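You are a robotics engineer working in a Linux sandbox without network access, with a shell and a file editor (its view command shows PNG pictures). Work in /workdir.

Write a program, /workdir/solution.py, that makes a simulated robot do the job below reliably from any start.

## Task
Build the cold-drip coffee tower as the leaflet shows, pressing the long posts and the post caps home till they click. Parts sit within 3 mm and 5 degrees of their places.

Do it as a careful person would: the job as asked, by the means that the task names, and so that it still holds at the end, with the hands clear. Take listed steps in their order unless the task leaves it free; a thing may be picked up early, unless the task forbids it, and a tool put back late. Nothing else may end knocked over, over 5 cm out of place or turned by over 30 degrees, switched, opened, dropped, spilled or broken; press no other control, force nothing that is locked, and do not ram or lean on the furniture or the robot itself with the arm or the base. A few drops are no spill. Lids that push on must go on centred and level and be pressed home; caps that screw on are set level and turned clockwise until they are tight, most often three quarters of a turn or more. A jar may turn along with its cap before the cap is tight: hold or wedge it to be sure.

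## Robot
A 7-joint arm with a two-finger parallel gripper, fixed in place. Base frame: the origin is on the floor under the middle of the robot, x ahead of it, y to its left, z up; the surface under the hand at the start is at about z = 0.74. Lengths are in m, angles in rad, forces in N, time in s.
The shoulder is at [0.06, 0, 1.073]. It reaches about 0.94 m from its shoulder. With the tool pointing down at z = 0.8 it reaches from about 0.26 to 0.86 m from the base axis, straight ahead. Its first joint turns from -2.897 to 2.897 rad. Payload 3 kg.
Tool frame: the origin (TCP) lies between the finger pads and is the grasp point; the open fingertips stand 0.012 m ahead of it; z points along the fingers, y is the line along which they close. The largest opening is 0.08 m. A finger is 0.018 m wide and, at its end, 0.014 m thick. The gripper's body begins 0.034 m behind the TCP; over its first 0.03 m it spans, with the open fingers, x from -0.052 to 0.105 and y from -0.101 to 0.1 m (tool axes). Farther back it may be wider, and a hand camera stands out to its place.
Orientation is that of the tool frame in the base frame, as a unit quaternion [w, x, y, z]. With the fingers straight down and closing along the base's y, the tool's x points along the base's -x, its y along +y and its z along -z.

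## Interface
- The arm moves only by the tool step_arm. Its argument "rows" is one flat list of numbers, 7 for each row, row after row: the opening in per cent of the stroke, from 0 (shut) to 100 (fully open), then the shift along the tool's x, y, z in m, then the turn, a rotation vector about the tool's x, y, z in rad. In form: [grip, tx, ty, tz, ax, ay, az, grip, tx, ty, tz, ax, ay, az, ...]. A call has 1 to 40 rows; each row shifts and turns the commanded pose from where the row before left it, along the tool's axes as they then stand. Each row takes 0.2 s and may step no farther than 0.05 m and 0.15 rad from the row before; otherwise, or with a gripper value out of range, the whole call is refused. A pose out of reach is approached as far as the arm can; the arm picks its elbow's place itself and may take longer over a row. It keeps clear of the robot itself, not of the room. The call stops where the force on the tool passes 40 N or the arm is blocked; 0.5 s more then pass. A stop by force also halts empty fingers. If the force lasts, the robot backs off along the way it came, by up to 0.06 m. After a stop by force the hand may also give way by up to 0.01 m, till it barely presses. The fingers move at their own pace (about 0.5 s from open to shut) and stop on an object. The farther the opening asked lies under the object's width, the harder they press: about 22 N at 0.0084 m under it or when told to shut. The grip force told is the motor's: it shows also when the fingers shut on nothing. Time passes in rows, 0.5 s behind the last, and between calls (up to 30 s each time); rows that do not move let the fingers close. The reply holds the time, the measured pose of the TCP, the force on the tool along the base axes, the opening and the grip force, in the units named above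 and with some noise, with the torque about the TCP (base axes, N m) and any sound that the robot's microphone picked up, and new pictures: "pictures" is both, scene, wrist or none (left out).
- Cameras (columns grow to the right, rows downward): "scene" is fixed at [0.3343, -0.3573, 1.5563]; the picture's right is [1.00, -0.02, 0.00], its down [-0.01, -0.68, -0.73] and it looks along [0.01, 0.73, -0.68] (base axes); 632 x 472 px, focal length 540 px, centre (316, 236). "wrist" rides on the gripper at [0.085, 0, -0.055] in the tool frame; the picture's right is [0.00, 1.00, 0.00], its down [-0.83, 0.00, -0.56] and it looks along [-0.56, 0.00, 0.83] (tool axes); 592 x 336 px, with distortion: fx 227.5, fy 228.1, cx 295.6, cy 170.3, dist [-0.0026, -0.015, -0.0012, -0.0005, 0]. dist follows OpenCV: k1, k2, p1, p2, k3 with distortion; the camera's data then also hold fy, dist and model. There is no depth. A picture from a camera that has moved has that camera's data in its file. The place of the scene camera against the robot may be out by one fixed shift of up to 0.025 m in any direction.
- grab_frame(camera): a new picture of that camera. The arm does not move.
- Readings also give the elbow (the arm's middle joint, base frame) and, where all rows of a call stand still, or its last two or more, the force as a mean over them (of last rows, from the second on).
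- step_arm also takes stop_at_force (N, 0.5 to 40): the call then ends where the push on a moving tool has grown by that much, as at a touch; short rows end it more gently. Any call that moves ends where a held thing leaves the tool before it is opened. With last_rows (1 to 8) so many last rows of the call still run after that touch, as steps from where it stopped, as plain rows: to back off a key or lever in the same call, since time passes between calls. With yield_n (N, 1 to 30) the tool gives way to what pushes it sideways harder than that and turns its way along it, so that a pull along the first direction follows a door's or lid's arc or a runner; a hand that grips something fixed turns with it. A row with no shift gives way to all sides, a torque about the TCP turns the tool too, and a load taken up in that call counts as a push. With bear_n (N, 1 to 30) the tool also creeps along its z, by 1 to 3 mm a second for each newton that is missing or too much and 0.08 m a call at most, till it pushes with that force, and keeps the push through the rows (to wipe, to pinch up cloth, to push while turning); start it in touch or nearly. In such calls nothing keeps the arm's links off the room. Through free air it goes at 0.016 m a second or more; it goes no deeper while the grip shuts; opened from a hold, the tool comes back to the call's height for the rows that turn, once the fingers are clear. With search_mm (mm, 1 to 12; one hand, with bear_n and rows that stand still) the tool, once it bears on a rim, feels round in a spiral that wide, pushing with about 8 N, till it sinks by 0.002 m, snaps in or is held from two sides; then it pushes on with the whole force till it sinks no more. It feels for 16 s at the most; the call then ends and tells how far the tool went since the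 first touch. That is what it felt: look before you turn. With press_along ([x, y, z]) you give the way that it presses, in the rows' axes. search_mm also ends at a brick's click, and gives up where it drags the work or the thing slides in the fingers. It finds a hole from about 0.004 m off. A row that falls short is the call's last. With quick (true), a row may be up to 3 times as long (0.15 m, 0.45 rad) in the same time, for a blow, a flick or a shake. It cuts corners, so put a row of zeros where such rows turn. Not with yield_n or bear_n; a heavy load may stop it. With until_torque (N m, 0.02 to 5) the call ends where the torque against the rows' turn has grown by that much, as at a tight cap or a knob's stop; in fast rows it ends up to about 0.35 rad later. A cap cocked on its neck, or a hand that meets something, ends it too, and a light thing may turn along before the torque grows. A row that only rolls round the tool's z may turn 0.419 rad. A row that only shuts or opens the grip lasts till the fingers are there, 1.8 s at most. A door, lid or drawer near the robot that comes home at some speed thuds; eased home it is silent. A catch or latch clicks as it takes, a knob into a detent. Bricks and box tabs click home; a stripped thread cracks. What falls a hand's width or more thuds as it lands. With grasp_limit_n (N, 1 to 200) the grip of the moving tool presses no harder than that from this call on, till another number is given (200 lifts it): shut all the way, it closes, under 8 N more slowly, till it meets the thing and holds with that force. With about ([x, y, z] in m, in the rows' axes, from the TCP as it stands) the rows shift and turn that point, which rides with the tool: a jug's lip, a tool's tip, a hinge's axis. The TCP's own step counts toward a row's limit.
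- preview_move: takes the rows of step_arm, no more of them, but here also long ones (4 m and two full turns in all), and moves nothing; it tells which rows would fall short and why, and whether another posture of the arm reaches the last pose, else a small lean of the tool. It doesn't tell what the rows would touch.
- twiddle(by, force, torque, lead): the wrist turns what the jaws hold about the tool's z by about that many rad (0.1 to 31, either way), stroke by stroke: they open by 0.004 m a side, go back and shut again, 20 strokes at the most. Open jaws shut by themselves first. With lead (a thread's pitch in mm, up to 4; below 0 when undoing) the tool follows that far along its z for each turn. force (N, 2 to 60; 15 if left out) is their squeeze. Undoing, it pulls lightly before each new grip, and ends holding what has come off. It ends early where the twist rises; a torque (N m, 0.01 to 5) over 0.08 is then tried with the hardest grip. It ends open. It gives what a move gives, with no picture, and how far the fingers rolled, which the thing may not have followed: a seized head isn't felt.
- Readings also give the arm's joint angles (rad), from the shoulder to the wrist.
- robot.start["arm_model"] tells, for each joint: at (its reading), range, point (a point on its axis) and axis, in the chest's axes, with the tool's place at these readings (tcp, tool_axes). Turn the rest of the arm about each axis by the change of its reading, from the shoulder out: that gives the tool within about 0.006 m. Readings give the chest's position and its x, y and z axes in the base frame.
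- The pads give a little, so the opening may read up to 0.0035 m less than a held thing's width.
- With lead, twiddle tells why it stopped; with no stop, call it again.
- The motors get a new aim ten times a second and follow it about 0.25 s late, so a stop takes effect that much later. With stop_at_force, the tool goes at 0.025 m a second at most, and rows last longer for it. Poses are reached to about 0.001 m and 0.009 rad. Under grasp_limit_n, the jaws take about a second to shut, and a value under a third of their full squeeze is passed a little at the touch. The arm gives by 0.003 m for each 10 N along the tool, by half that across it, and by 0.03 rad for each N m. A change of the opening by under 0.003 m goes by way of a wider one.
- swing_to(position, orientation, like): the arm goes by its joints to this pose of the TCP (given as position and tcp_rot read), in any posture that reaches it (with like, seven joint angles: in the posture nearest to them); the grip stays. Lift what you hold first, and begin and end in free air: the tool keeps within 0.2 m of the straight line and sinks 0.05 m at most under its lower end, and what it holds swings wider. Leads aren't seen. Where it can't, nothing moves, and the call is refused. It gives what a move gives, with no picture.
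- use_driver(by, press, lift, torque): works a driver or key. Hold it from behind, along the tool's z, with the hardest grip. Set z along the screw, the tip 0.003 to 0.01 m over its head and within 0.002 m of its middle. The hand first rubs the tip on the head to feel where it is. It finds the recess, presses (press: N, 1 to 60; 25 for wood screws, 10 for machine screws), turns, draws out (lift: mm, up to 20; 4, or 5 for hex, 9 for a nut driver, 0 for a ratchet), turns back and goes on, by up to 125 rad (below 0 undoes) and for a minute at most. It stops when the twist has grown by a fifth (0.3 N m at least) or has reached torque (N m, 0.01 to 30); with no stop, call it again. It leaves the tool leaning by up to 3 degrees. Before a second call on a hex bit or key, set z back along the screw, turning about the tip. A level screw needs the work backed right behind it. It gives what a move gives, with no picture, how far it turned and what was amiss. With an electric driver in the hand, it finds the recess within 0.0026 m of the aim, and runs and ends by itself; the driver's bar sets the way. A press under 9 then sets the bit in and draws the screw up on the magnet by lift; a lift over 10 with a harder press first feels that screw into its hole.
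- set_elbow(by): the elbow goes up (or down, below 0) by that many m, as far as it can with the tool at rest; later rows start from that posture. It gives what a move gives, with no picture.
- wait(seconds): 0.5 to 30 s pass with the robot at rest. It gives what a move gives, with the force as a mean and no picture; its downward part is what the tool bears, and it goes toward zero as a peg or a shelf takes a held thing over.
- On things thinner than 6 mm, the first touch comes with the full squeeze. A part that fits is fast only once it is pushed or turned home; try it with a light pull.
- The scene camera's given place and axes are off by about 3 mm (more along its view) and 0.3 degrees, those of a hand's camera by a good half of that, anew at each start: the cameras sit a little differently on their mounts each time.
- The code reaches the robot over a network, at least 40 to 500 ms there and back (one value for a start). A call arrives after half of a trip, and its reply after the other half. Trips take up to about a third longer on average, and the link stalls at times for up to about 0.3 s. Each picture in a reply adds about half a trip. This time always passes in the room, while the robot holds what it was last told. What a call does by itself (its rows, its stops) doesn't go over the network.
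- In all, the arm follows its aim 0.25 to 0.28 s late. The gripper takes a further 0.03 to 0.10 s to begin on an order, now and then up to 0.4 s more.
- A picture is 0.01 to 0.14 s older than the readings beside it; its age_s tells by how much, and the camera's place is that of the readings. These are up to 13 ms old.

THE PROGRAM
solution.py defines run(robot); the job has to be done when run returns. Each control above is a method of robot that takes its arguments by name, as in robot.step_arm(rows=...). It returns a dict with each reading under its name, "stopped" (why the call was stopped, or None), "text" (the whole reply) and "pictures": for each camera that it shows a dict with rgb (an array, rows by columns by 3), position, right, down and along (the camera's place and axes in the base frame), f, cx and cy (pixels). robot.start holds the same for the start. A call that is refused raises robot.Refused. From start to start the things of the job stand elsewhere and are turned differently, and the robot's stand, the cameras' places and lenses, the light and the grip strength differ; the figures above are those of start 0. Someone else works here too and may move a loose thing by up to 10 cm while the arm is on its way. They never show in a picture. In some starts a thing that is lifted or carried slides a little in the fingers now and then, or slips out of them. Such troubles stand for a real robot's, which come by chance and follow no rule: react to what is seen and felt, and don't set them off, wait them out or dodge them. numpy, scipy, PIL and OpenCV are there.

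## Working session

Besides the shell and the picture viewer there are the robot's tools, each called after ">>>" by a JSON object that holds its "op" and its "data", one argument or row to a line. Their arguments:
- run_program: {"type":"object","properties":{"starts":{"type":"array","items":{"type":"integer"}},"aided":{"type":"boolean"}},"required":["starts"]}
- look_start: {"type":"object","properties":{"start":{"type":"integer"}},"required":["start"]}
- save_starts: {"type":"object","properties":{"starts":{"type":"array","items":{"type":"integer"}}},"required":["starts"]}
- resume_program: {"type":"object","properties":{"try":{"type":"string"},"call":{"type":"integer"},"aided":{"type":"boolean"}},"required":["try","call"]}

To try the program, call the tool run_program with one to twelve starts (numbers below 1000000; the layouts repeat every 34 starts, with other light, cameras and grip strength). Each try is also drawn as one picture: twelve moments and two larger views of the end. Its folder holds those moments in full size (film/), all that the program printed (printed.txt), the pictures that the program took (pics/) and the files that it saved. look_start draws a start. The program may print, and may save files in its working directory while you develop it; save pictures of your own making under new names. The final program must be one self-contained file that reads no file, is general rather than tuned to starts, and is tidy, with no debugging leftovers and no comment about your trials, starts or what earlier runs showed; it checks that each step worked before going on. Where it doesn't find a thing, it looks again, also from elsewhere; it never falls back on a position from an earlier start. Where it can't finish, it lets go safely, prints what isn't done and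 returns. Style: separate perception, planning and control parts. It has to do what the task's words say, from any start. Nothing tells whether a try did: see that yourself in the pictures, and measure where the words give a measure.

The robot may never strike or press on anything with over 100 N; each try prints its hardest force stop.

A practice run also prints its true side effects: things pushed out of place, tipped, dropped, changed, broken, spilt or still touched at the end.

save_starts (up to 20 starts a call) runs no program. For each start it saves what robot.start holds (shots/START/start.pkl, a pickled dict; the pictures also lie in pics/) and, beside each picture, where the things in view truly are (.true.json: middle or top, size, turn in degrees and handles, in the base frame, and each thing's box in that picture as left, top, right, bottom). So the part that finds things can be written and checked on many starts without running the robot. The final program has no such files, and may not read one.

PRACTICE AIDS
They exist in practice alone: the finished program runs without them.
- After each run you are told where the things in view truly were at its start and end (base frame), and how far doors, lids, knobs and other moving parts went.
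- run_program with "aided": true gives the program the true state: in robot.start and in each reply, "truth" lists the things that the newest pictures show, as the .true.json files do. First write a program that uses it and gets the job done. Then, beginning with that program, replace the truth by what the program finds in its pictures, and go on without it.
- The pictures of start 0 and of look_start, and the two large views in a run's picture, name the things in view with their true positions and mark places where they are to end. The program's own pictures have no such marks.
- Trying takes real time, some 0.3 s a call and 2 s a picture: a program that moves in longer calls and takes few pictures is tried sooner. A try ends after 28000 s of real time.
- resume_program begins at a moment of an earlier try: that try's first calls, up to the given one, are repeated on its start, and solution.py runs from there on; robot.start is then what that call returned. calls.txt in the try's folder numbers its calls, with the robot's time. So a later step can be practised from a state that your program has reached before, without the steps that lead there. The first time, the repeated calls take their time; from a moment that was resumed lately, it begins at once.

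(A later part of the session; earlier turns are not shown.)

```bash
cd /workdir; cat src/d_view.py src/e_find.py
```

```text
# ============================================================== perception

class View:
    """A picture with its camera. A hand camera's view also knows the tool's pose and the fingers in it."""

    def __init__(self, picture, tool=None, opening=None):
        left, _, right = np.linalg.svd(np.array([picture['right'], picture['down'], picture['along']]).T)
        self.given = Pose(picture['position'], left @ right)
        self.camera = self.given
        self.tool, self.opening = tool, opening
        self.focal = np.array([picture['f'], picture.get('fy', picture['f'])])
        self.middle = np.array([picture['cx'], picture['cy']])
        self.dist = np.array(picture.get('dist', np.zeros(5)), float)
        self.rgb = np.asarray(picture['rgb'])
        self.usable = np.zeros(self.rgb.shape[:2], np.uint8)
        self.usable[3:-3, 3:-3] = 1
        if tool is not None:
            self.mask_fingers()

    @cached_property
    def light(self):
        return cv2.GaussianBlur((np.float32(self.rgb) / 255) ** 1.7, (0, 0), 0.7)

    @cached_property
    def tint(self):
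        """Each pixel's colour against the white of the table."""
        colours = np.float32(self.rgb[self.usable > 0])
        level = colours.sum(1)
        white = np.median(colours[level >= np.percentile(level, 75)], 0)
        ratio = np.log((cv2.GaussianBlur(np.float32(self.rgb), (0, 0), 0.8) + 1) / (white + 1))
        return (ratio @ np.array([[1 / 3, 1, -0.5], [1 / 3, 0, 1], [1 / 3, -1, -0.5]])).astype(np.float32)

    def mask_fingers(self):
        to_camera = self.given.inverse() @ self.tool
        pad = [(x, y, z) for x in (-11, 11) for y in (-0.5, 16) for z in (-8, 14)]
        shank = [(x, y, z) for x in (-12, 12) for y, z in ((8, -4), (17, -4), (12, -22), (29, -22), (12, -40), (29, -40))]
        for side in (-1, 1):
            for piece in (pad, shank):
                corners = (np.array(piece) * MM + [0, self.opening / 2, 0]) * [1, side, 1]
                hull = cv2.convexHull(self.pixels(to_camera(corners)).round().astype(np.int32))
                cv2.fillConvexPoly(self.usable, hull, 0)

    def pixels(self, q):
        """Pixels of points given in the camera's axes. Points far outside the field land outside the picture."""
        xy = q[..., :2] / np.maximum(q[..., 2:], 1e-3)
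        x, y = xy[..., 0], xy[..., 1]
        r = np.minimum(x * x + y * y, 3.0)
        k1, k2, p1, p2, k3 = self.dist
        gain = 1 + r * (k1 + r * (k2 + r * k3))
        inside = x * x + y * y < 3.0
        bent = np.stack([x * gain + inside * (2 * p1 * x * y + p2 * (r + 2 * x * x)),
                         y * gain + inside * (2 * p2 * x * y + p1 * (r + 2 * y * y))], -1)
        return bent * self.focal + self.middle

    def project(self, points):
        return self.pixels(self.camera.inverse()(points))

    def rays(self, pixels):
        matrix = np.array([[self.focal[0], 0, self.middle[0]], [0, self.focal[1], self.middle[1]], [0, 0, 1]])
        xy = cv2.undistortPoints(np.array(pixels, float).reshape(-1, 1, 2), matrix, self.dist)[:, 0]
        return unit(np.c_[xy, np.ones(len(xy))] @ self.camera.R.T)

    def sees(self, pixels):
        return sample(self.usable, pixels, cv2.INTER_NEAREST) > 0


def sample(image, pixels, how=cv2.INTER_LINEAR):
    """The image's values at an array of pixels of any shape."""
    flat = np.clip(pixels.reshape(-1, 2), -1e4, 1e4).astype(np.float32)
    count = len(flat)
    grid = np.resize(flat, (count // 1024 + 1, 1024, 2)) if count else np.zeros((1, 1, 2), np.float32)
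    values = cv2.remap(image, grid, None, how)
    return values.reshape(-1, *image.shape[2:])[:count].reshape(*pixels.shape[:-1], *image.shape[2:])


@dataclass
class Trace:
    """A shape's expected edge points in one view, and where the picture has an edge near each."""
    points: np.ndarray
    normals: np.ndarray
    pixels: np.ndarray
    found: np.ndarray = None
    strength: np.ndarray = None


def outline(view, lathes, in_camera, screens=(), gap=2.5):
    """The visible edge points of lathes that have the given pose in the camera's axes.

    screens are pairs (lathes, pose in the camera's axes) of other things that may stand in front.
    """
    eye = in_camera.inverse().p
    spacing = gap * max(norm(eye - lathes[0].centre - UP * lathes[0].high / 2), 0.06) / view.focal[0]
    points, tangents, outward = (np.vstack(c) for c in zip(*(lathe.edges(eye, spacing) for lathe in lathes)))
    keep = view.sees(view.pixels(in_camera(points)))
    for lathe in lathes:
        keep[keep] = ~lathe.hides(points[keep], eye)
    for others, pose in screens:
        there = pose.inverse()
        for lathe in others:
            keep[keep] = ~lathe.hides((there @ in_camera)(points[keep]), there.p)
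    points, tangents, outward = points[keep], tangents[keep], outward[keep]
    pixels = view.pixels(in_camera(points))
    along = unit(view.pixels(in_camera(points + 1e-4 * tangents)) - pixels)
    normals = np.c_[along[:, 1], -along[:, 0]]
    flip = ((view.pixels(in_camera(points + 1e-4 * outward)) - pixels) * normals).sum(1) < 0
    normals[flip] *= -1
    return Trace(points, normals, pixels)


def match_edges(view, trace, reach):
    """Finds the clearest edge across each point of the trace, within reach pixels."""
    steps = np.arange(-reach - 1.5, reach + 1.51, 0.5)
    along = trace.normals[:, ::-1] * [1, -1]
    spots = trace.pixels[:, None] + steps[:, None] * trace.normals[:, None]
    profile = sum(sample(view.light, spots + k * along[:, None], cv2.INTER_CUBIC) for k in (-0.8, 0.8)) / 2
    level = 1.2 * (np.maximum(profile.mean(1, keepdims=True), 0) + 0.03) ** 0.7
    slope = np.linalg.norm((profile[:, 4:] - profile[:, :-4]) / level, axis=2)
    slope *= view.sees(spots[:, 4:]) & view.sees(spots[:, :-4])
    middle, offsets = slope[:, 1:-1], steps[3:-3]
    peak = (middle >= slope[:, :-2]) & (middle > slope[:, 2:]) & (slope[:, :-2] > 0) & (slope[:, 2:] > 0)
    best = np.argmax(peak * np.sqrt(middle) * np.exp(-0.5 * (offsets / reach) ** 2), 1)
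    rows = np.arange(len(best))
    a, b, c = (slope[rows, best + k] for k in range(3))
    offset = offsets[best] + 0.25 * (a - c) / np.minimum(a - 2 * b + c, -1e-9) * peak[rows, best]
    trace.found = trace.pixels + offset[:, None] * trace.normals
    trace.strength = b * peak[rows, best]


@dataclass
class Fit:
    x: np.ndarray
    support: float
    count: int
    spread: np.ndarray
    traces: list = field(default_factory=list)


FAINT_EDGE = 0.035


def fit_edges(sightings, sigma, reaches):
    """Finds the parameters for which modelled edges lie on the pictures' edges.

    A sighting is (view, lathes, placing, screens); placing(x) is the lathes' pose in the camera's axes.
    sigma is the spread expected of each parameter. One more, by how much the edges look too far out, is added.
    """
    sigma = np.append(sigma, 0.5)
    x = np.zeros(len(sigma))

    def misses(x):
        return np.concatenate([((view.pixels(placing(x[:-1])(t.points)) - t.found) * t.normals).sum(1) + x[-1]
                               for (view, _, placing, _), t in zip(sightings, traces)])

    for reach in reaches:
        traces = [outline(view, lathes, placing(x[:-1]), screens) for view, lathes, placing, screens in sightings]
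        if sum(len(t.points) for t in traces) < 8:
            return Fit(x[:-1], 0.0, 0, sigma[:-1])
        for (view, *_), trace in zip(sightings, traces):
            trace.pixels += x[-1] * trace.normals
            match_edges(view, trace, reach)
        strength = np.concatenate([t.strength for t in traces])
        trust = np.clip((strength - FAINT_EDGE) / 0.15, 0, 1)
        miss = misses(x)
        slopes = np.array([(misses(x + 1e-3 * step) - miss) / 1e-3 for step in np.diag(sigma)]).T
        move = np.zeros(len(x))
        for scale in np.geomspace(reach, max(0.25 * reach, 0.45), 5):
            weight = trust / (1 + ((miss + slopes @ move) / scale) ** 2) ** 2
            normal = slopes.T @ (weight[:, None] * slopes) + np.eye(len(x))
            move = -np.linalg.solve(normal, slopes.T @ (weight * miss) + x / sigma)
        x = x + move * sigma
    good = (np.abs(miss + slopes @ move) < 1.0) & (strength > FAINT_EDGE)
    spread = np.sqrt(np.diag(np.linalg.inv(normal))) * sigma
    return Fit(x[:-1], float(good.mean()), len(good), spread[:-1], traces)


def likeness(tints, tint):
    """How well colours agree with a tint, from 0 to 1. Dark and strong colours vary more."""
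    chroma = 0.03 + 0.025 * abs(tint[0]) + 0.15 * abs(tint[1])
    spread = np.float32([0.12 + 0.2 * abs(tint[0]), chroma, 0.8 * chroma])
    return np.exp(((tints - np.float32(tint)) / spread) ** 2 @ np.float32([-0.5] * 3))


class Chart:
    """Several views laid onto level planes over one square of the table, to find the parts standing there."""
    CELL = 2 * MM

    def __init__(self, views, middle, half):
        self.views = views
        self.size = 4 * int(half / self.CELL / 2)
        self.corner = flat(middle) - (self.size - 1) / 2 * self.CELL * np.array([1, 1, 0])

    def laid(self, height, images):
        """The weighted sum of one image for each view, laid onto the plane at that height, and the sum of the weights.

        images(view, lay) gives that image; lay carries one of the view's own onto the plane.
        """
        steps = (np.arange(self.size // 4) * 4 + 1.5) * self.CELL
        x, y = np.meshgrid(steps, steps)
        points = self.corner + np.dstack([x, y, 0 * x + TABLE + height * MM])
        total, cover = 0, 0
        for view in self.views:
            pixels = view.project(points).clip(-1e4, 1e4).astype(np.float32)
            steep = (unit(view.camera.p - points)[..., 2].clip(0) ** 3).astype(np.float32)
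            pixels, steep = (cv2.resize(coarse, (self.size, self.size)) for coarse in (pixels, steep))
            weight = steep * cv2.erode(cv2.remap(view.usable, pixels, None, cv2.INTER_NEAREST), None)
            total = total + weight * images(view, lambda image: cv2.remap(image, pixels, None, cv2.INTER_LINEAR))
            cover = cover + weight
        return total, cover

    def offsets(self, radius):
        steps = np.arange(-int(radius * MM / self.CELL) - 3, int(radius * MM / self.CELL) + 4) * self.CELL / MM
        return (steps[None] + 1j * steps[:, None]).astype(np.complex64)

    def roundness(self, radius, height):
        """How well the edges on a plane lie along a circle round each cell."""
        def directions(view, lay):
            light = lay(view.tint[..., 0])
            u, v = cv2.Sobel(light, cv2.CV_32F, 1, 0), cv2.Sobel(light, cv2.CV_32F, 0, 1)
            return np.array([u * u - v * v, 2 * u * v]) / (u * u + v * v + 0.03)

        edges, cover = self.laid(height, directions)
        offsets = self.offsets(radius)
        ring = np.exp(-0.5 * ((np.abs(offsets) - radius) / 1.5) ** 2)
        ring /= ring.sum()
        turned = ring * np.exp(2j * np.angle(offsets))
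        agreement = cv2.filter2D(edges[0], -1, turned.real.copy()) + cv2.filter2D(edges[1], -1, turned.imag.copy())
        return agreement.clip(0) / (cv2.filter2D(cover, -1, ring) + 0.1)

    def coloured(self, inner, outer, height, tint):
        """How well a ring-shaped area round each cell has that tint."""
        alike, cover = self.laid(height, lambda view, lay: lay(likeness(view.tint, tint)))
        distance = np.abs(self.offsets(outer))
        area = ((distance >= inner) & (distance <= outer)).astype(np.float32)
        area /= area.sum()
        return cv2.filter2D(alike, -1, area).clip(0) / (cv2.filter2D(cover, -1, area) + 0.05)

    def colour(self, kind):
        return np.prod([self.coloured(inner, outer, height + kind.raised, tint)
                        for inner, outer, height, tint in kind.patches], 0) ** (1 / len(kind.patches))

    def point(self, row, column):
        return self.corner + [column * self.CELL, row * self.CELL, TABLE]

    def guesses(self, kind, most):
        """The likeliest places of a kind on the table, the best first, each with its share of the usual score."""
        shape = np.mean([self.roundness(radius, height) for radius, height in kind.rings], 0)
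        score = shape * self.colour(kind) / kind.usual
        rows, columns = np.nonzero((score == ndimage.maximum_filter(score, 9)) & (score > 0.3))
        best = np.argsort(-score[rows, columns])[:most]
        return [(self.point(rows[i], columns[i]), float(score[rows[i], columns[i]])) for i in best]

    def rack_guesses(self, slots, most):
        """The likeliest poses of a rack in which these slots (kind, u, v) are filled."""
        maps = {kind: np.sqrt(self.colour(kind)) for kind in {kind for kind, _, _ in slots}}
        guesses = []
        for yaw in np.arange(0, 360, 2) * DEG:
            cells = np.round(standing((0, 0, 0), yaw)([(u, v, 0) for _, u, v in slots]) * MM / self.CELL).astype(int)
            score = sum(np.roll(maps[kind], (-y, -x), (0, 1)) for (kind, _, _), (x, y, _) in zip(slots, cells))
            guesses.append((score.max(), standing(self.point(*np.unravel_index(score.argmax(), score.shape)), yaw)))
        scores = np.array([score for score, _ in guesses])
        best = np.argsort(-scores * (scores == ndimage.maximum_filter1d(scores, 9, mode='wrap')))[:most]
        return [guesses[i][1] for i in best]


def best_views(views, part, most):
    """The views that show a part whole and from nearest."""
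    rim = [part.kind.radius * heading(angle) + z * UP for angle in range(6) for z in (0, part.kind.height)]
    merits = [view.sees(view.project(part.pose(rim))).mean() ** 2 / norm(view.camera.p - part.pose.p) for view in views]
    return [views[i] for i in np.argsort(merits)[::-1][:most] if merits[i] > 0]


def socket_yaw(views, part):
    """The turn of a base or shelf, from where its three sockets break the wood's colour."""
    angles = np.arange(120) * 3 * DEG
    circle = part.pose.p + part.kind.height * UP + norm(SOCKETS[0]) * MM * np.array([heading(a) for a in angles])
    total = 0
    for view in views:
        pixels = view.project(circle)
        tints = sample(view.tint, pixels)
        odd = np.linalg.norm(tints - np.median(tints, 0), axis=1).clip(0, 0.6) * view.sees(pixels)
        total = total + ndimage.gaussian_filter1d(odd, 1, mode='wrap') - ndimage.gaussian_filter1d(odd, 4, mode='wrap')
    return angles[np.argmax(total.reshape(3, -1).sum(0))]


def screens_for(view, part, others):
    """The other parts that may hide some of this one, each with its pose in the camera's axes."""
    to_camera = view.camera.inverse()
    middles = [other.pose(UP * other.kind.height / 2) - view.camera.p for other in [part, *others]]
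    widths = [np.arctan2(np.hypot(other.kind.radius, other.kind.height / 2), 0.8 * norm(middle))
              for other, middle in zip([part, *others], middles)]
    return [(other.kind.lathes, to_camera @ other.pose) for other, middle, width in zip(others, middles[1:], widths[1:])
            if other is not part and unit(middle) @ unit(middles[0]) > np.cos(width + widths[0])]


def locate(views, parts, others=(), spread=4 * MM, swivel=0.0, reaches=(6, 4, 3, 2, 1.5)):
    """Shifts and turns the parts together, level, until they match the views. Returns that motion and the fit."""
    pivot = standing(np.mean([part.pose.p for part in parts], 0))

    def motion(x):
        return pivot.nudged([x[0], x[1], 0, 0, 0, x[2]]) @ pivot.inverse()

    def placing(view, part):
        return lambda x: view.camera.inverse() @ motion(x) @ part.pose

    sightings = [(view, part.kind.lathes, placing(view, part), screens_for(view, part, [*parts, *others]))
                 for view in views for part in parts]
    fit = fit_edges(sightings, [spread, spread, swivel + 1e-6], reaches)
    return motion(fit.x), fit


def overlaps(part, others):
    return any(norm(flat(part.pose.p - other.pose.p)) < part.kind.radius + other.kind.radius - 6 * MM for other in others)


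def identify(chart, wanted, known):
    """As many of the wanted kinds as can be found standing on the table, apart from the parts already known."""
    candidates = []
    for kind in dict.fromkeys(wanted):
        for point, score in chart.guesses(kind, wanted.count(kind) + 8):
            part = Part(kind, standing(point))
            views = best_views(chart.views, part, 4)
            if views and not overlaps(part, known):
                turns = kind in (BASE, SHELF)
                part.pose = standing(point, socket_yaw(views, part) if turns else 0.0)
                motion, fit = locate(views, [part], known, swivel=0.05 * turns, reaches=(3, 2, 1.5))
                if fit.support > 0.55:
                    candidates.append((fit.support + 0.3 * min(score, 1), Part(kind, motion @ part.pose)))
    found = []
    for merit, part in sorted(candidates, key=lambda candidate: -candidate[0]):
        taken = sum(other.kind is part.kind for other in found)
        if merit > 0.85 and taken < wanted.count(part.kind) and not overlaps(part, found):
            found.append(part)
    return found


def identify_rack(chart, slots, known):
    """The pose of the rack with these slots filled, or None."""
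    best, support = None, 0.6
    for rack in chart.rack_guesses(slots, 3):
        parts = racked(rack, slots)
        views = best_views(chart.views, parts[len(parts) // 2], 4)
        if views and not any(overlaps(part, known) for part in parts):
            motion, fit = locate(views, parts, known, swivel=0.04, reaches=(4, 3, 2, 1.5))
            if fit.support > support:
                best, support = motion @ rack, fit.support
    return best


def fit_in_hand(view, kind, grasp, spread, reaches):
    tool = view.camera.inverse() @ view.tool
    axes = Pose(R=grasp.R)

    def moved(x):
        return axes.nudged(x) @ axes.inverse() @ grasp

    fit = fit_edges([(view, kind.lathes, lambda x: tool @ moved(x), ())],
                    [*spread, 0.02 if kind is SHELF else 1e-6], reaches)
    return moved(fit.x), fit


def locate_in_hand(view, kind, grasp):
    """Where a held part is in the tool's axes, starting from the grasp last known."""
    firm, firm_fit = fit_in_hand(view, kind, grasp, [1 * MM, 1 * MM, 0.2 * MM, 0.006, 0.006], (6, 4, 3, 2, 1.5))
    slid, slid_fit = fit_in_hand(view, kind, grasp, [3 * MM, 3 * MM, 5 * MM, 0.04, 0.04], (20, 14, 10, 7, 5, 3, 2, 1.5))
    return slid if slid_fit.support > firm_fit.support + 0.1 else firm


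def calibrate(views, base):
    """Finds how the hand camera really sits, from views of the base from all sides. Returns that and the base's pose."""
    def pose(x):
        return base.pose.nudged([x[0], x[1], 0, 0, 0, x[2]])

    def placing(view):
        return lambda x: view.given.nudged(x[3:]).inverse() @ pose(x)

    fit = fit_edges([(view, BASE.lathes, placing(view), ()) for view in views],
                    [4 * MM, 4 * MM, 0.05] + [3 * MM] * 3 + [0.005] * 3, (6, 4, 3, 2, 1.5, 1.5))
    return fit.x[3:], pose(fit.x), fit


def standing_points(first, second):
    """Points of the room, from corners that two nearby views have in common."""
    before, after = (view.rgb.mean(2).astype(np.uint8) for view in (first, second))
    corners = cv2.goodFeaturesToTrack(before, 800, 0.02, 4, mask=cv2.erode(first.usable, np.ones((13, 13))))
    if corners is None:
        return np.zeros((0, 3))
    rays = first.rays(corners)
    guess = second.project(first.camera.p + 0.3 * rays).astype(np.float32)[:, None]
    tracking = dict(winSize=(13, 13), maxLevel=2, flags=cv2.OPTFLOW_USE_INITIAL_FLOW)
    there, tracked, _ = cv2.calcOpticalFlowPyrLK(before, after, corners, guess.copy(), **tracking)
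    back = cv2.calcOpticalFlowPyrLK(after, before, there, there - (guess - corners), **tracking)[0]
    others = second.rays(there)
    normal = np.cross(rays, others)
    depth = (np.cross(second.camera.p - first.camera.p, others) * normal).sum(1) / ((normal ** 2).sum(1) + 1e-12)
    points = first.camera.p + depth[:, None] * rays
    sound = (tracked[:, 0] > 0) & second.sees(there[:, 0]) & (np.linalg.norm(back - corners, axis=2)[:, 0] < 0.5)
    return points[sound & (depth > 0.05) & (np.linalg.norm(second.project(points) - there[:, 0], axis=1) < 0.7)]


def clutter_in(pairs, parts):
    """Whatever else stands up from the table, such as the leaflet, as thin columns (x, y, top, radius)."""
    points = np.vstack([standing_points(*pair) for pair in pairs])
    keep = (points[:, 2] > TABLE + 0.02) & (points[:, 2] < TABLE + 0.3)
    for part in parts:
        keep &= np.hypot(*(points - part.pose.p)[:, :2].T) > part.kind.radius + 0.025
    points = points[keep]
    points = points[(np.linalg.norm(points[:, None] - points, axis=2) < 0.03).sum(1) > 4]
    points = points[np.argsort(-points[:, 2])]
    points = points[np.unique(np.round(points[:, :2] / 0.02), axis=0, return_index=True)[1]]
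    return np.c_[points, np.full(len(points), 0.012)]


class Bench:
    """What is known to stand on the table: the loose parts, the tower from its base up, and other things."""

    def __init__(self):
        self.loose, self.tower = [], []
        self.rack = None
        self.clutter = np.zeros((0, 4))
        self.spots = []

    @property
    def parts(self):
        return self.tower + self.loose

    def missing(self):
        return [kind for kind in KINDS for _ in range(kind.count - sum(part.kind is kind for part in self.parts))]

    def take_in(self, chart, slots):
        """Adds the missing parts that the chart shows. slots are those of the rack that should be filled."""
        if any(kind.raised for kind in self.missing()) and slots:
            others = [part for part in self.loose if not part.slot]
            rack = identify_rack(chart, slots, self.tower + others)
            if rack:
                self.rack, self.loose = rack, others + racked(rack, slots)
        self.loose += identify(chart, [kind for kind in self.missing() if not kind.raised], self.parts)

    def move_tower(self, motion):
        for part in self.tower:
            part.pose = motion @ part.pose
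```

```bash
cd /workdir; cat src/f_plan.py dev/debug.py dev/P.py
```

```text
# ============================================================== planning

SHOULDER = np.array([0.06, 0.0, 1.073])
UPPER_ARM, FOREARM, LONGEST_REACH = 0.3266, 0.3928, 0.712
WRIST_TURN = (-100 * DEG, 195 * DEG)
FINGERTIP, FINGER_HALF_WIDTH = 12 * MM, 9 * MM
RING_GRIP = 56.2 * MM


def polar(radius, angle, z):
    return flat(SHOULDER) + radius * heading(angle) + z * UP


def azimuth(point):
    return float(np.arctan2(point[1] - SHOULDER[1], point[0] - SHOULDER[0]))


def outreach(point):
    return norm(flat(point - SHOULDER))


def attitude(tool):
    """The hand's yaw, counted from straight away from the shoulder, and its pitch."""
    yaw = np.arctan2(-tool.R[0, 1], tool.R[1, 1])
    middle = np.mean(WRIST_TURN)
    return middle + wrap(yaw - azimuth(tool.p) - middle), float(np.arcsin(tool.axis @ heading(yaw)))


def arm_joints(tool):
    """Where the wrist and the elbow are, with the elbow up."""
    behind = tool.p - 0.207 * tool.axis
    outward = unit(flat(behind - SHOULDER))
    wrist = behind - 0.088 * unit(outward - tool.axis * (outward @ tool.axis))
    span = min(norm(wrist - SHOULDER), LONGEST_REACH)
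    along = (UPPER_ARM ** 2 - FOREARM ** 2 + span ** 2) / (2 * span)
    line = unit(wrist - SHOULDER)
    return wrist, SHOULDER + along * line + np.sqrt(max(UPPER_ARM ** 2 - along ** 2, 0)) * unit(UP - line * line[2])


def headroom(tool):
    """How far the arm can raise the tool from this pose; below zero if it has to be lower, or cannot be taken."""
    wrist, elbow = arm_joints(tool)
    bend = np.cross(unit(wrist - elbow), tool.axis) @ heading(azimuth(wrist) + np.pi / 2)
    across, up = outreach(wrist), wrist[2] - SHOULDER[2]
    if bend < -0.25 or across < 0.13 or across > LONGEST_REACH:
        return -1.0
    half = np.sqrt(LONGEST_REACH ** 2 - across ** 2)
    return half - up if up > -half else -1.0


def lattice(xs, ys, zs, radius=0):
    return np.array([(x, y, z, radius) for x in xs for y in ys for z in zs]) * MM


# The hand as balls (x, y, z, radius) in the tool's axes: body, black box, camera, bracket and last link.
HAND = np.vstack([lattice((-20, 0, 20), np.linspace(-101, 101, 19), (-34,)),
                  lattice((-24, 24), np.linspace(-101, 101, 9), (-65, -95)),
                  lattice((-52, -36), (-16, 0, 16), (-43, -78)),
                  lattice((72, 88, 105), (-12, 0, 12), (-47, -78)),
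                  lattice((50,), (0,), (-85,), 12),
                  lattice((0,), (0,), (-140, -175, -210, -245), 52)])


def fingers(opening):
    return np.vstack([lattice((-9, 9), side * (opening / MM / 2 + np.array(thickness)), (z,))
                      for side in (-1, 1) for z, thickness in ((12, (0, 14)), (-6, (17,)), (-22, (26,)))])


def carried(kind, grasp):
    """The underside of a held part as balls in the tool's axes. grasp is the part's pose in those axes."""
    rim = [kind.radius * heading(angle) for angle in np.arange(16) * np.pi / 8]
    return np.c_[grasp([0 * UP, *rim]), np.zeros(17)]


def placed(balls, tool):
    return np.c_[tool(balls[:, :3]), balls[:, 3]]


def robot_balls(tool):
    """The hand, the wrist and the forearm as balls in the room."""
    wrist, elbow = arm_joints(tool)
    forearm, side = unit(elbow - wrist), heading(azimuth(wrist) + np.pi / 2)
    limb = [wrist + back * forearm + across * side for back in (0, 0.08, 0.16, 0.24) for across in (-0.07, 0, 0.07)]
    return np.vstack([placed(HAND, tool), np.c_[limb, np.full(len(limb), 0.06)]])


def columns_of(parts):
    """Parts as upright columns (x, y, top, radius) that enclose them."""
    columns = [np.zeros((0, 4))]
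    for part in parts:
        corners = np.vstack([lathe.corners for lathe in part.kind.lathes if not lathe.hollow])
        outer = [(r, z) for r, z in corners if np.sum((corners[:, 0] >= r) & (corners[:, 1] >= z)) == 1]
        columns.append([(*part.pose(UP * z), r) for r, z in outer])
    return np.vstack(columns)


def obstacles(bench, without=None):
    """Everything on the table as columns."""
    columns = [columns_of([part for part in bench.parts if part is not without]), bench.clutter]
    if bench.rack:
        columns.append(np.c_[bench.rack(RACK_TOP[:, :3] * MM), RACK_TOP[:, 3] * MM])
    return np.vstack(columns)


def gaps(balls, columns):
    """For each ball and column: how far the ball's middle is beside the column, and how far above it."""
    beside = np.hypot(balls[:, :1] - columns[:, 0], balls[:, 1:2] - columns[:, 1]) - columns[:, 3]
    return beside.clip(0), balls[:, 2:3] - columns[:, 2]


def clearances(balls, columns):
    beside, above = gaps(balls, columns)
    return (np.hypot(beside, above.clip(0)) - balls[:, 3:]).min(0)


def rise_needed(balls, columns, margin):
    beside, above = gaps(balls, columns)
    bulge = (balls[:, 3:] + margin) ** 2 - beside ** 2
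    return float(np.max(np.where(bulge > 0, np.sqrt(bulge.clip(0)) - above, 0), initial=0))


def route(start, goal, columns, load):
    """Poses that lead up from start, over everything, and down to goal; None if the arm cannot go high enough.

    load is what hangs under the hand, as balls in the tool's axes.
    """
    (turn, pitch), (last_turn, last_pitch) = attitude(start), attitude(goal)
    count = int(max(norm(flat(goal.p - start.p)) / 0.025, abs(last_turn - turn) / 0.12, abs(last_pitch - pitch) / 0.1)) + 2
    for margin in (0.035, 0.02):
        for pull in (0.0, 0.05, 0.1, 0.2):
            poses = [start]
            for share in np.linspace(0, 1, count)[1:-1]:
                point = start.p + share * (goal.p - start.p)
                least = min(0.32, outreach(start.p), outreach(goal.p))
                radius = max(outreach(point) - pull * np.sin(np.pi * share), least)
                poses.append(Pose(polar(radius, azimuth(point), point[2]),
                                  hand_down(azimuth(point) + turn + share * (last_turn - turn),
                                            pitch + share * (last_pitch - pitch))))
            poses.append(goal)
            lowest = np.array([pose.p[2] + rise_needed(np.vstack([robot_balls(pose), placed(load, pose)]), columns, margin)
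                               for pose in poses])
            highest = np.array([pose.p[2] + headroom(pose) for pose in poses])
            heights = np.minimum(lowest.max(), highest)
            if np.all(heights >= ndimage.maximum_filter1d(lowest, 3) - 5 * MM):
                return [pose.shifted(UP * (z - pose.p[2])) for pose, z in zip(poses, heights)] + [goal]
    return None


@dataclass
class Grip:
    """How the hand stands to an upright part. A shelf is held by its ring, on one side or the other."""
    yaw: float
    pitch: float
    side: int = 0

    def on(self, kind, foot):
        R = hand_down(self.yaw, self.pitch)
        lift = kind.hold * MM + FINGERTIP * np.cos(self.pitch) + FINGER_HALF_WIDTH * abs(np.sin(self.pitch))
        return Pose(foot + lift * UP + self.side * RING_GRIP * R[:, 1], R)


def grip_cost(kind, foot, grip, others, opening, rise):
    """How awkward and how tight a grip on a part at that place is; infinite if it cannot be had.

    The hand has to be able to rise that far from it, and then far enough to take the part over its neighbours.
    """
    tool = grip.on(kind, foot)
    turn, room = attitude(tool)[0], headroom(tool)
    if room < rise or not WRIST_TURN[0] <= turn <= WRIST_TURN[1]:
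        return np.inf
    own = columns_of([Part(kind, Pose(foot))])
    table = [(foot[0], foot[1], TABLE, 2.0)]
    body, tips = robot_balls(tool), placed(fingers(opening), tool.shifted(5 * MM * UP))
    clear = np.concatenate([np.minimum(clearances(body, others), clearances(tips, others)),
                            clearances(body, np.vstack([own, table]))]) - 10 * MM * abs(grip.pitch)
    load = placed(carried(kind, tool.inverse() @ Pose(foot)), tool)
    if clear.min() < 2 * MM or room < rise_needed(np.vstack([body, load]), others, 0.02):
        return np.inf
    tight = 8 * np.sort(np.exp(-clear / (7 * MM)))[-5:].sum()
    stretched = np.exp((norm(arm_joints(tool)[0] - SHOULDER) - LONGEST_REACH) / 0.01)
    return tight + stretched + (turn / np.pi) ** 2 + (grip.pitch / (20 * DEG)) ** 2


YAWS = np.arange(36) * 10 * DEG
PITCHES = np.array([0, 10, -10, 20, -20, 27, -27, 34, -34, 42, -42]) * DEG
JAW_GAP, RELEASE_GAP, HOVER = 9 * MM, 4 * MM, 12 * MM


@dataclass
class Transfer:
    """A part, where it is to go, and the grips at both ends."""
    part: Part
    goal: Pose
    take: Grip
    put: Grip
    cost: float


def transfers(part, goal, columns):
    """The best way to move a part to a goal for each pitch of the hand. columns are all the other things."""
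    kind = part.kind
    ends = [(pose, columns[np.hypot(*(columns[:, :2] - pose.p[:2]).T) < 0.45], kind.width * MM + 2 * gap, rise)
            for pose, gap, rise in ((part.pose, JAW_GAP, 0.04), (goal, RELEASE_GAP, kind.entry * MM + HOVER))]
    turns = np.arange(len(YAWS))
    allowed = (turns[:, None] - turns) % (len(YAWS) // 3) == 0 if kind is SHELF else True
    found = []
    for pitch in PITCHES:
        if found and 2 * (pitch / (20 * DEG)) ** 2 > min(way.cost for way in found) + 1:
            break
        for side in (-1, 1) if kind is SHELF else (0,):
            take, put = ([grip_cost(kind, pose.p, Grip(pose.yaw + yaw, pitch, side), near, opening, rise) for yaw in YAWS]
                         for pose, near, opening, rise in ends)
            costs = np.where(allowed, np.add.outer(take, put), np.inf)
            i, j = np.unravel_index(np.argmin(costs), costs.shape)
            if np.isfinite(costs[i, j]):
                way = Transfer(part, goal, Grip(part.pose.yaw + YAWS[i], pitch, side),
                               Grip(goal.yaw + YAWS[j], pitch, side), costs[i, j])
                start, end = way.take.on(kind, part.pose.p), way.put.on(kind, goal.p)
                if route(start, end, columns, carried(kind, start.inverse() @ part.pose)):
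                    found.append(way)
    return found


def pressing_pose(part, bench):
    """A pose in which the shut fingertips rest on top of a part, or None."""
    top = replace(part.kind, hold=part.kind.height / MM)
    grips = [Grip(yaw, pitch) for pitch in PITCHES[:7] for yaw in YAWS[::2]]
    columns = obstacles(bench, part)
    costs = [grip_cost(top, part.pose.p, grip, columns, 0.0, 0.01) for grip in grips]
    tool = grips[np.argmin(costs)].on(top, part.pose.p)
    return tool.shifted(-FINGERTIP * flat(tool.axis)) if np.isfinite(min(costs)) else None


def pillar_tops(tower):
    """The topmost part over each of the base's sockets."""
    return [[part for part in tower if norm(flat(part.pose.p - socket)) < 0.02][-1]
            for socket in tower[0].pose(SOCKETS * MM) if any(norm(flat(part.pose.p - socket)) < 0.02 for part in tower)]


def seats(step, tower):
    """The free places in the tower for the part of this step, the farthest first."""
    guides = [part.pose for part in tower if part.kind is step.guide]
    yaw = tower[0].pose.yaw
    if step.kind is SHELF:
        places = [np.mean([post.p for post in guides], 0)]
        yaw += np.mean([wrap(np.arctan2(*(post.p - places[0])[1::-1]) - yaw, 120 * DEG) for post in guides])
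    else:
        places = guides[-1](SOCKETS * MM) if step.socket else [guides[-1].p]
    poses = [standing(flat(place) + (TABLE + step.height * MM) * UP, yaw) for place in places]
    return sorted((pose for pose in poses if not any(part.kind is step.kind and norm(part.pose.p - pose.p) < 0.02
                                                     for part in tower)), key=lambda pose: -outreach(pose.p))


def best_transfer(part, goals, bench):
    columns = obstacles(bench, part)
    for goal in goals:
        ways = transfers(part, goal, columns)
        if ways:
            return min(ways, key=lambda way: way.cost)
    return None


def plan_step(step, bench):
    """How to do a step, or None. Parts near the tower go first, since it hinders the hand more as it grows."""
    goals = [goal.shifted(step.drop * MM * UP) for goal in seats(step, bench.tower)]
    parts = sorted((part for part in bench.loose if part.kind is step.kind),
                   key=lambda part: norm(part.pose.p - bench.tower[0].pose.p))
    return next(filter(None, (best_transfer(part, goals, bench) for part in parts)), None)


def stranded(steps, bench):
    """The parts that the hand could not bring to the tower from where they stand when their turn comes."""
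    future, found = copy(bench), []
    for step in steps:
        way = plan_step(step, future)
        part = way.part if way else next((part for part in future.loose if part.kind is step.kind), None)
        if part and not way:
            found.append(part)
        future.loose = [other for other in future.loose if other is not part]
        future.tower = future.tower + [Part(step.kind, seats(step, future.tower)[0])]
    return found


def free_spots(part, bench):
    """Clear places within easy reach, the best first. They lie between places where parts stood, so on the table."""
    columns = obstacles(bench, part)
    spots = [a + share * (b - a) for a in bench.spots for b in bench.spots for share in (0.2, 0.35, 0.5)]
    room = gaps(np.c_[spots, np.zeros(len(spots))], columns)[0].min(1) - part.kind.radius
    merit = [min(free, 0.06) - 0.2 * abs(outreach(spot) - 0.52) + min(norm(spot - bench.tower[0].pose.p), 0.28)
             if free > 0.015 else -1 for spot, free in zip(spots, room)]
    best = []
    for i in np.argsort(merit)[::-1]:
        if merit[i] > 0 and len(best) < 6 and all(norm(spots[i] - pose.p) > 0.04 for pose in best):
            best.append(standing(spots[i], part.pose.yaw))
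    return best


def within_reach(pose):
    """The pose, or one nearer to the robot if the arm cannot stretch that far."""
    while headroom(pose) < 0 and outreach(pose.p) > 0.5:
        pose = pose.shifted(-0.01 * heading(azimuth(pose.p)))
    return pose


def survey_poses(base, turned=0.0):
    """Rows of places from which the hand camera sees the whole table round the base, the outer row last."""
    rows = [(0.33, -10, (-36, 0, 36)), (np.clip(outreach(base) - 0.1, 0.42, 0.55), 0, (45, 15, -15, -45)),
            (min(outreach(base) + 0.08, 0.72), 0, (-44, -22, 0, 22, 44))]
    return [[Pose(polar(radius, azimuth(base) + turn * DEG, TABLE + 0.32),
                  hand_down(azimuth(base) + turn * DEG + turned, pitch * DEG))
             for turn in turns] for radius, pitch, turns in rows]


def poses_round(point, height):
    """Three poses from which the hand camera sees a point, each from another side."""
    poses = []
    for turn in (20, -95, 135):
        yaw = azimuth(point) + turn * DEG
        spot = point - 0.03 * heading(yaw)
        poses.append(Pose(polar(max(outreach(spot), 0.3), azimuth(spot), TABLE + height), hand_down(azimuth(spot) + turn * DEG)))
    return poses


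# ---- development logging
import pickle as _pk, sys as _sys, time as _time, traceback as _tb, functools as _ft
np.set_printoptions(precision=1, suppress=True, linewidth=200)
_S = dict(n=0, calls=0, depth=0, b=None, log=None)
def _log(*a): print(*a, file=_S['log'])
def _wrap(owner, name, after):
    get = (lambda: owner[name]) if isinstance(owner, dict) else (lambda: getattr(owner, name))
    f = get()
    def g(*a, **k):
        r = f(*a, **k); after(r, *a, **k); return r
    owner.__setitem__(name, g) if isinstance(owner, dict) else setattr(owner, name, g)
def _state(b):
    P = lambda p: (p.kind.name, p.pose.p, p.pose.R, p.slot and p.slot[1:])
    return dict(tower=[P(p) for p in b.bench.tower], loose=[P(p) for p in b.bench.loose], held=b.held and P(b.held), clutter=b.bench.clutter, corr=b.correction,
                rack=b.bench.rack and (b.bench.rack.p, b.bench.rack.R), spots=b.bench.spots, slots=[(k.name, u, v) for k, u, v in b.slots], heard=list(b.arm.heard))
def _view(v, b, *a):
    p = dict(b.arm.reply['pictures']['wrist']); p['png'] = cv2.imencode('.png', p.pop('rgb'))[1]
    v.n = _S['n']; _S['n'] += 1
    _pk.dump(dict(p, tcp=b.arm.tool.p, R=b.arm.tool.R, w=b.arm.opening, state=_state(b), call=_S['calls']), open(f'v{v.n:03d}.pkl', 'wb'))
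_wrap(Builder, 'view', _view)
_note = Arm.note
def _n(self, reply):
    n = len(self.heard); _note(self, reply); _S['calls'] += 1
    if self.heard[n:]: _log('      HEARD', self.heard[n:], 'call', _S['calls'] - 1, 'F', self.force, 'z %.1f' % ((self.tool.p[2] - TABLE) * 1e3))
    if reply['stopped'] and 'as was asked' not in reply['text'] or 'out of reach' in reply['text']: _log('      STOP call', _S['calls'] - 1, [l for l in reply['text'].splitlines() if l.split(':')[0] not in ('t', 'position', 'tcp_rot', 'torque', 'elbow', 'chest position', 'chest axes')])
Arm.note = _n
def _loc(r, views, parts, *a, **k):
    if len(views) == 1: _log(f'    v{getattr(views[0], "n", -1)} locate', parts[0].kind.name if len(parts) == 1 else f'tower{len(parts)}', r[1].x * 1e3, 'sup %.2f n %d' % (r[1].support, r[1].count))
_wrap(globals(), 'locate', _loc)
_wrap(globals(), 'fit_in_hand', lambda r, v, kind, g, sp, *a: _log(f'    v{v.n} inhand', 'firm' if sp[2] < .001 else 'slid', r[1].x * 1e3, 'foot', (r[0].p - g.p) * 1e3, 'sup %.2f n %d w %.1f' % (r[1].support, r[1].count, v.opening * 1e3)))
def _corr(r, arm, pose, share=1.0): _S.setdefault('res', []).append('%.1f/%.0f' % (norm((pose.p - arm.tool.p) * [1, 1, .5]) * 1e3, norm(turn_of(pose.R @ arm.tool.R.T)) * 1e3))
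_wrap(Arm, 'correct', _corr)
_wrap(Arm, 'settle_at', lambda *a: _log('    settle', *_S.pop('res', [])))
_wrap(globals(), 'calibrate', lambda r, *a: _log('calibrate', r[0] * 1e3, 'base', r[1].p * 1e3, 'sup %.2f' % r[2].support))
def _feel(r, arm, shift, force, *a, **k):
    b = _S['b']
    if r or (b.held and shift[2] < 0 and force != 5) or force > 5:
        _log('    feel %.0f mm %.1f N' % (shift[2] * 1e3, force), 'touch' if r else 'free', 'F', arm.force, 'w %.1f' % (arm.opening * 1e3), *(('foot', ((arm.tool @ b.held.pose).p - [0, 0, TABLE]) * 1e3) if b.held else ('tip', (arm.tool([0, 0, FINGERTIP]) - [0, 0, TABLE]) * 1e3)))
_wrap(Arm, 'feel', _feel)
_take = Builder.take
def _t(b, way):
    _pk.dump(_state(b), open(f'state{_S["calls"] - 1:03d}.pkl', 'wb'))
    a, c = way.take.on(way.part.kind, way.part.pose.p), way.put.on(way.part.kind, way.goal.p)
    _log(f'TAKE {way.part.kind.name} call {_S["calls"] - 1} t {b.arm.reply["t"]:.0f} at', way.part.pose.p[:2] * 1e3, 'pitch %.0f turn %.0f->%.0f side %d cost %.1f goal' % (way.take.pitch / DEG, attitude(a)[0] / DEG, attitude(c)[0] / DEG, way.take.side, way.cost), (way.goal.p - [0, 0, TABLE]) * 1e3)
    return _take(b, way)
Builder.take = _t
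_wrap(Bench, 'take_in', lambda r, bench, chart, *a, **k: _log('take_in', len(chart.views), 'views; missing', [k.name for k in bench.missing()]))
_ti = Trouble.__init__
def _tinit(self, *a):
    _ti(self, *a); _log('  TROUBLE', a, 'call', _S['calls'] - 1)
Trouble.__init__ = _tinit
_press = Builder.press
def _p(b, part, until_click):
    _log('  PRESS', part.kind.name, (part.pose(UP * part.kind.height) - [0, 0, TABLE]) * 1e3); return _press(b, part, until_click)
Builder.press = _p
_wrap(Builder, '__init__', lambda r, b, robot: _S.update(b=b))
_run = run
def run(robot):
    _S['log'] = open('log.txt', 'w', buffering=1); t = _time.process_time()
    try: _run(robot)
    except Exception: _log(_tb.format_exc())
    finally:
        _pk.dump(_state(_S['b']), open('state_end.pkl', 'wb')); _log('END cpu %.0f s, t %.0f, tower %d' % (_time.process_time() - t, _S['b'].arm.reply['t'], len(_S['b'].bench.tower)))
import pickle,sys,os
_src=''.join(open('/workdir/src/'+f).read() for f in sorted(os.listdir('/workdir/src')) if f.endswith('.py'))
exec(compile(_src,'all','exec'))
def load(f):
    c=pickle.load(open(f,'rb'))
    return View(c,Pose(c['tcp'],c['R']),c.get('w',.08)) if 'dist' in c else View(c)
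def draw(view,traces,sc=3,pad=25,gam=.75):
    px=np.vstack([t.pixels for t in traces]); lo=np.maximum(px.min(0)-pad,0).astype(int); hi=(px.max(0)+pad).astype(int)
    im=np.clip((view.rgb/255)**gam*270,0,255).astype('uint8')[lo[1]:hi[1],lo[0]:hi[0],::-1]
    im=cv2.resize(im,None,fx=sc,fy=sc,interpolation=cv2.INTER_CUBIC)
    for t in traces:
        for i,p in enumerate(t.pixels):
            ok=t.found is None or (t.strength[i]>FAINT_EDGE and norm(t.found[i]-p)<1)
            cv2.circle(im,tuple(np.round(((p-lo+.5)*sc-.5)*16).astype(int)),16,(0,255,0) if ok else (0,0,255),-1,cv2.LINE_AA,4)
    return im
def tile(ims,cols,out='/workdir/view/a.png',maxw=1800):
    h=max(i.shape[0] for i in ims);w=max(i.shape[1] for i in ims)
    ims=[cv2.copyMakeBorder(i,0,h-i.shape[0],0,w-i.shape[1],0) for i in ims]
    while len(ims)%cols: ims.append(ims[0]*0)
    m=np.vstack([np.hstack(ims[i:i+cols]) for i in range(0,len(ims),cols)])
    if m.shape[1]>maxw: m=cv2.resize(m,None,fx=maxw/m.shape[1],fy=maxw/m.shape[1],interpolation=cv2.INTER_AREA)
    cv2.imwrite(out,m)
np.set_printoptions(precision=2,suppress=True,linewidth=170)
import json
KN={k.name:k for k in KINDS}
def truth(s):
    T={}
    for f in ('scene','wrist'):
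        for t in json.load(open(f'/workdir/shots/{s%34}/pics/000_{f}.true.json'))['things']:
            L=T.setdefault(t['name'],[]); P=standing([*t['centre'][:2],t['foot_top_z'][0]],t['yaw']*DEG)
            if all(norm(P.p-Q.p)>.005 for Q in L): L.append(P)
    return T
def fulltruth(s):
    T=truth(s); src=T.get('short post') or []
    yaw=(src or T['valve needle'])[0].yaw
    R=standing([0,0,0],yaw)
    if 'valve needle' in T: o=flat(T['valve needle'][0].p)-R([.109,0,0])
    else:
        m=sorted(src,key=lambda P:P.p@heading(yaw)); o=flat(m[1].p) if len(m)==3 else None
    if o is not None:
        f=lambda u,v,z:standing(o+R([u*MM,v*MM,0])+UP*z,yaw)
        T['short post']=[f(u,0,.758) for u in(-56,0,56)]; T['long post']=[f(u,56,.745) for u in(-38,22,82)]; T['valve needle']=[f(109,0,.744)]
    return T
def loadv(run,n):
    c=pickle.load(open(f'/workdir/runs/{run}/v{n:03d}.pkl','rb')); c['rgb']=cv2.imdecode(c['png'],1)
    v=View(c,Pose(c['tcp'],c['R']),c['w']); st=c['state']; v.camera=v.given.nudged(st['corr'])
    P=lambda n,p,R,s: Part(KN[n],Pose(p,R),s and (KN[n],*s))
    v.tower=[P(*x) for x in st['tower']]; v.loose=[P(*x) for x in st['loose']]; v.held=st['held'] and P(*st['held']); v.state=st
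    return v
def bgr(v): return v.rgb[...,::-1].astype('uint8').copy()
```

```bash
cd /workdir; grep -n "" runs/026_start13/log.txt | sed -n 1,110p | cut -c1-200
```

```text
1:calibrate [ 1.5  1.2 -0.4 -2.3 -1.4  1.5] base [ 461.3 -455.9  740. ] sup 0.94
2:take_in 15 views; missing []
3:TAKE long post call 20 t 88 at [ 337.6 -675.4] pitch 0 turn -36->-0 side 0 cost 1.5 goal [ 457.7 -521.8   12.5]
4:    v20 locate long post [ 0.1 -0.6  0. ] sup 0.80 n 86
5:    settle 1.4/4
6:    v21 inhand firm [-0.2  0.9  0.  -3.5  0.1  0. ] foot [ 0.1  0.3 -0. ] sup 0.87 n 78 w 9.6
7:    v21 inhand slid [-0.5  0.8  0.3 -4.6 -0.8  0. ] foot [ 0.3  0.2 -0.3] sup 0.92 n 78 w 9.6
8:    v22 inhand firm [ 0.3 -1.3 -0.   0.4  2.  -0. ] foot [ 0.6 -1.   0. ] sup 0.91 n 89 w 9.6
9:    v22 inhand slid [ 0.4 -1.4  0.  -9.6 23.4 -0. ] foot [ 4.8 -0.8 -0.1] sup 0.84 n 91 w 9.6
10:    v22 locate tower base [-0.1  0.  -1.5] sup 0.95 n 150
11:    feel -8 mm 3.5 N free F [ 0.3  0.3 -0.6] w 9.6 foot [ 457.2 -521.3   34.3]
12:    v23 inhand firm [ 0.3 -0.1  0.   1.2 -0.2 -0. ] foot [-0.3 -0.1 -0. ] sup 0.92 n 89 w 9.6
13:    v23 inhand slid [ 0.3 -0.2  0.1 -7.5 17.8 -0. ] foot [ 3.3  0.1 -0.1] sup 0.86 n 91 w 9.6
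14:    settle 0.5/5 0.2/9 0.2/7
15:    feel -14 mm 3.5 N free F [ 0.6 -0.1 -0.5] w 9.6 foot [ 458.6 -521.2   12.7]
16:    v24 locate tower2 [ 0.3 -0.2  2.4] sup 0.92 n 193
17:    v24 locate long post [-0.1 -0.  -0. ] sup 0.86 n 69
18:  PRESS long post [ 457.9 -522.   198.5]
19:    settle 0.4/2
20:    feel -19 mm 14.0 N touch F [0.  0.3 1.1] w 0.0 tip [ 459.2 -522.4  198.4]
21:    feel -14 mm 22.0 N touch F [0.3 0.9 0.7] w 0.0 tip [ 459.3 -522.4  198.4]
22:      HEARD ['snap'] call 45 F [-1.8  4.  24.8] z 210.5
23:         heard: snap net 1
24:    feel -14 mm 30.0 N free F [-1.8  4.  24.8] w 0.0 tip [ 459.8 -522.9  198.5]
25:TAKE long post call 46 t 176 at [ 295.8 -718.4] pitch 0 turn -32->-30 side 0 cost 1.5 goal [ 520.2 -426.1   12.5]
26:    v25 locate long post [ 0.1 -0.3  0. ] sup 0.78 n 86
27:    settle 0.6/10 0.3/4
28:    v26 inhand firm [-0.1  0.8  0.  -2.2 -0.4  0. ] foot [-0.1  0.4 -0. ] sup 0.94 n 77 w 9.4
29:    v26 inhand slid [-0.4  0.7  0.2 -2.7 -1.   0. ] foot [ 0.   0.3 -0.2] sup 0.94 n 78 w 9.4
30:    v27 inhand firm [ 0.2 -0.7 -0.  -5.4 -0.1 -0. ] foot [ 0.7 -1.5  0. ] sup 0.78 n 82 w 9.4
31:    v27 inhand slid [  1.2  -0.1  -0.6 -22.8  34.5  -0. ] foot [ 6.3 -1.1  0.4] sup 0.78 n 86 w 9.4
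32:    v27 locate tower2 [-0.1  0.   2.1] sup 0.91 n 301
33:    feel -8 mm 3.5 N free F [-0.9  0.  -0.2] w 9.4 foot [ 519.1 -424.7   34.7]
34:    v28 inhand firm [-0.1 -0.4 -0.  -1.1  3.2 -0. ] foot [ 0.9 -0.1 -0. ] sup 0.79 n 84 w 9.4
35:    v28 inhand slid [ 1.2  0.4 -0.8 -8.  17.7  0. ] foot [2.2 0.1 0.8] sup 0.80 n 88 w 9.4
36:    settle 0.5/6 0.8/4 0.7/4 0.6/4 0.7/6
37:    feel -14 mm 3.5 N touch F [0.5 0.7 0.9] w 9.4 foot [ 520.  -427.4   22.1]
38:    feel -10 mm 8.0 N touch F [ 0.2  0.4 -0.5] w 9.4 foot [ 520.4 -426.7   21.7]
39:    v29 inhand firm [ 0.2 -0.1  0.   0.4  0.2  0. ] foot [-0.2 -0.1 -0. ] sup 0.77 n 86 w 9.4
40:    v29 inhand slid [  1.1   0.4  -0.5 -14.3  29.    0. ] foot [4.5 0.2 0.4] sup 0.80 n 90 w 9.4
41:    settle 1.2/9 0.2/4
42:    feel -14 mm 3.5 N touch F [ 0.1  0.1 -0.7] w 9.4 foot [ 520.  -428.3   22.3]
43:    feel -10 mm 8.0 N touch F [-0.3  0.6  0.7] w 9.4 foot [ 520.3 -428.    21.6]
44:    v30 inhand firm [ 0.2  0.4  0.  -2.   1.2  0. ] foot [-0.  0. -0.] sup 0.82 n 88 w 9.4
45:    v30 inhand slid [  0.9   1.   -0.3 -19.2  28.7   0. ] foot [ 4.8 -0.   0.2] sup 0.84 n 90 w 9.4
46:    settle 0.4/4
47:    feel -15 mm 3.5 N touch F [ 0.  -0.5 -0.4] w 9.4 foot [ 519.9 -424.3   22.3]
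48:    feel -10 mm 8.0 N touch F [-0.7  0.3  0.8] w 9.4 foot [ 519.8 -425.1   22.2]
49:    v31 inhand firm [ 0.  -0.1  0.  -1.6  0.   0. ] foot [ 0.2 -0.3 -0. ] sup 0.67 n 88 w 9.4
50:    v31 inhand slid [  0.8   0.6  -0.5 -12.3  16.6   0. ] foot [ 2.6 -0.3  0.4] sup 0.81 n 88 w 9.4
51:    settle 0.5/8
52:    feel -14 mm 3.5 N touch F [-0.7 -0.3  0.8] w 9.4 foot [ 521.2 -425.7   20.6]
53:    feel -8 mm 8.0 N touch F [-0.6 -0.4  0.2] w 9.4 foot [ 521.2 -425.5   20.3]
54:    v32 inhand firm [-0.4 -0.3 -0.  -1.   3.6 -0. ] foot [ 1.2  0.1 -0. ] sup 0.81 n 88 w 9.4
55:    v32 inhand slid [ 0.6  0.4 -0.6 -8.7 15.4  0. ] foot [2.4 0.1 0.5] sup 0.80 n 90 w 9.4
56:    settle 0.3/5
57:    feel -14 mm 3.5 N touch F [-0.2  0.6  0.2] w 9.4 foot [ 517.8 -427.7   21.7]
58:    feel -9 mm 8.0 N touch F [-0.3 -1.1  1. ] w 9.4 foot [ 518.1 -428.3   21.7]
59:    v33 inhand firm [-0.1  0.3  0.  -0.3  1.2  0. ] foot [ 0.2  0.4 -0. ] sup 0.87 n 79 w 9.4
60:    v33 inhand slid [  0.5   0.7  -0.2 -14.7  29.3   0. ] foot [5.  0.7 0. ] sup 0.88 n 82 w 9.4
61:    settle 0.9/6 0.7/8 0.3/3
62:    feel -14 mm 3.5 N touch F [-0.5  0.1  0.4] w 9.4 foot [ 520.7 -430.6   21.7]
63:    feel -9 mm 8.0 N touch F [ 0.3 -0.4  0.4] w 9.4 foot [ 520.5 -431.1   21.7]
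64:    v34 inhand firm [ 0.2 -0.   0.  -3.4  1.8 -0. ] foot [ 0.4 -0.5 -0.1] sup 0.84 n 82 w 9.4
65:    v34 inhand slid [  0.8   0.3  -0.1 -22.8  38.2  -0. ] foot [ 7.  -0.2 -0.3] sup 0.87 n 86 w 9.4
66:    settle 0.8/9 0.5/6
67:    feel -15 mm 3.5 N touch F [-0.6 -0.4  0.3] w 9.4 foot [ 519.8 -421.9   21.7]
68:    feel -9 mm 8.0 N touch F [0.1 0.  0.5] w 9.4 foot [ 520.5 -421.9   21.6]
69:  TROUBLE ('the long post does not go in',) call 101
70:END cpu 45 s, t 278, tower 2
```

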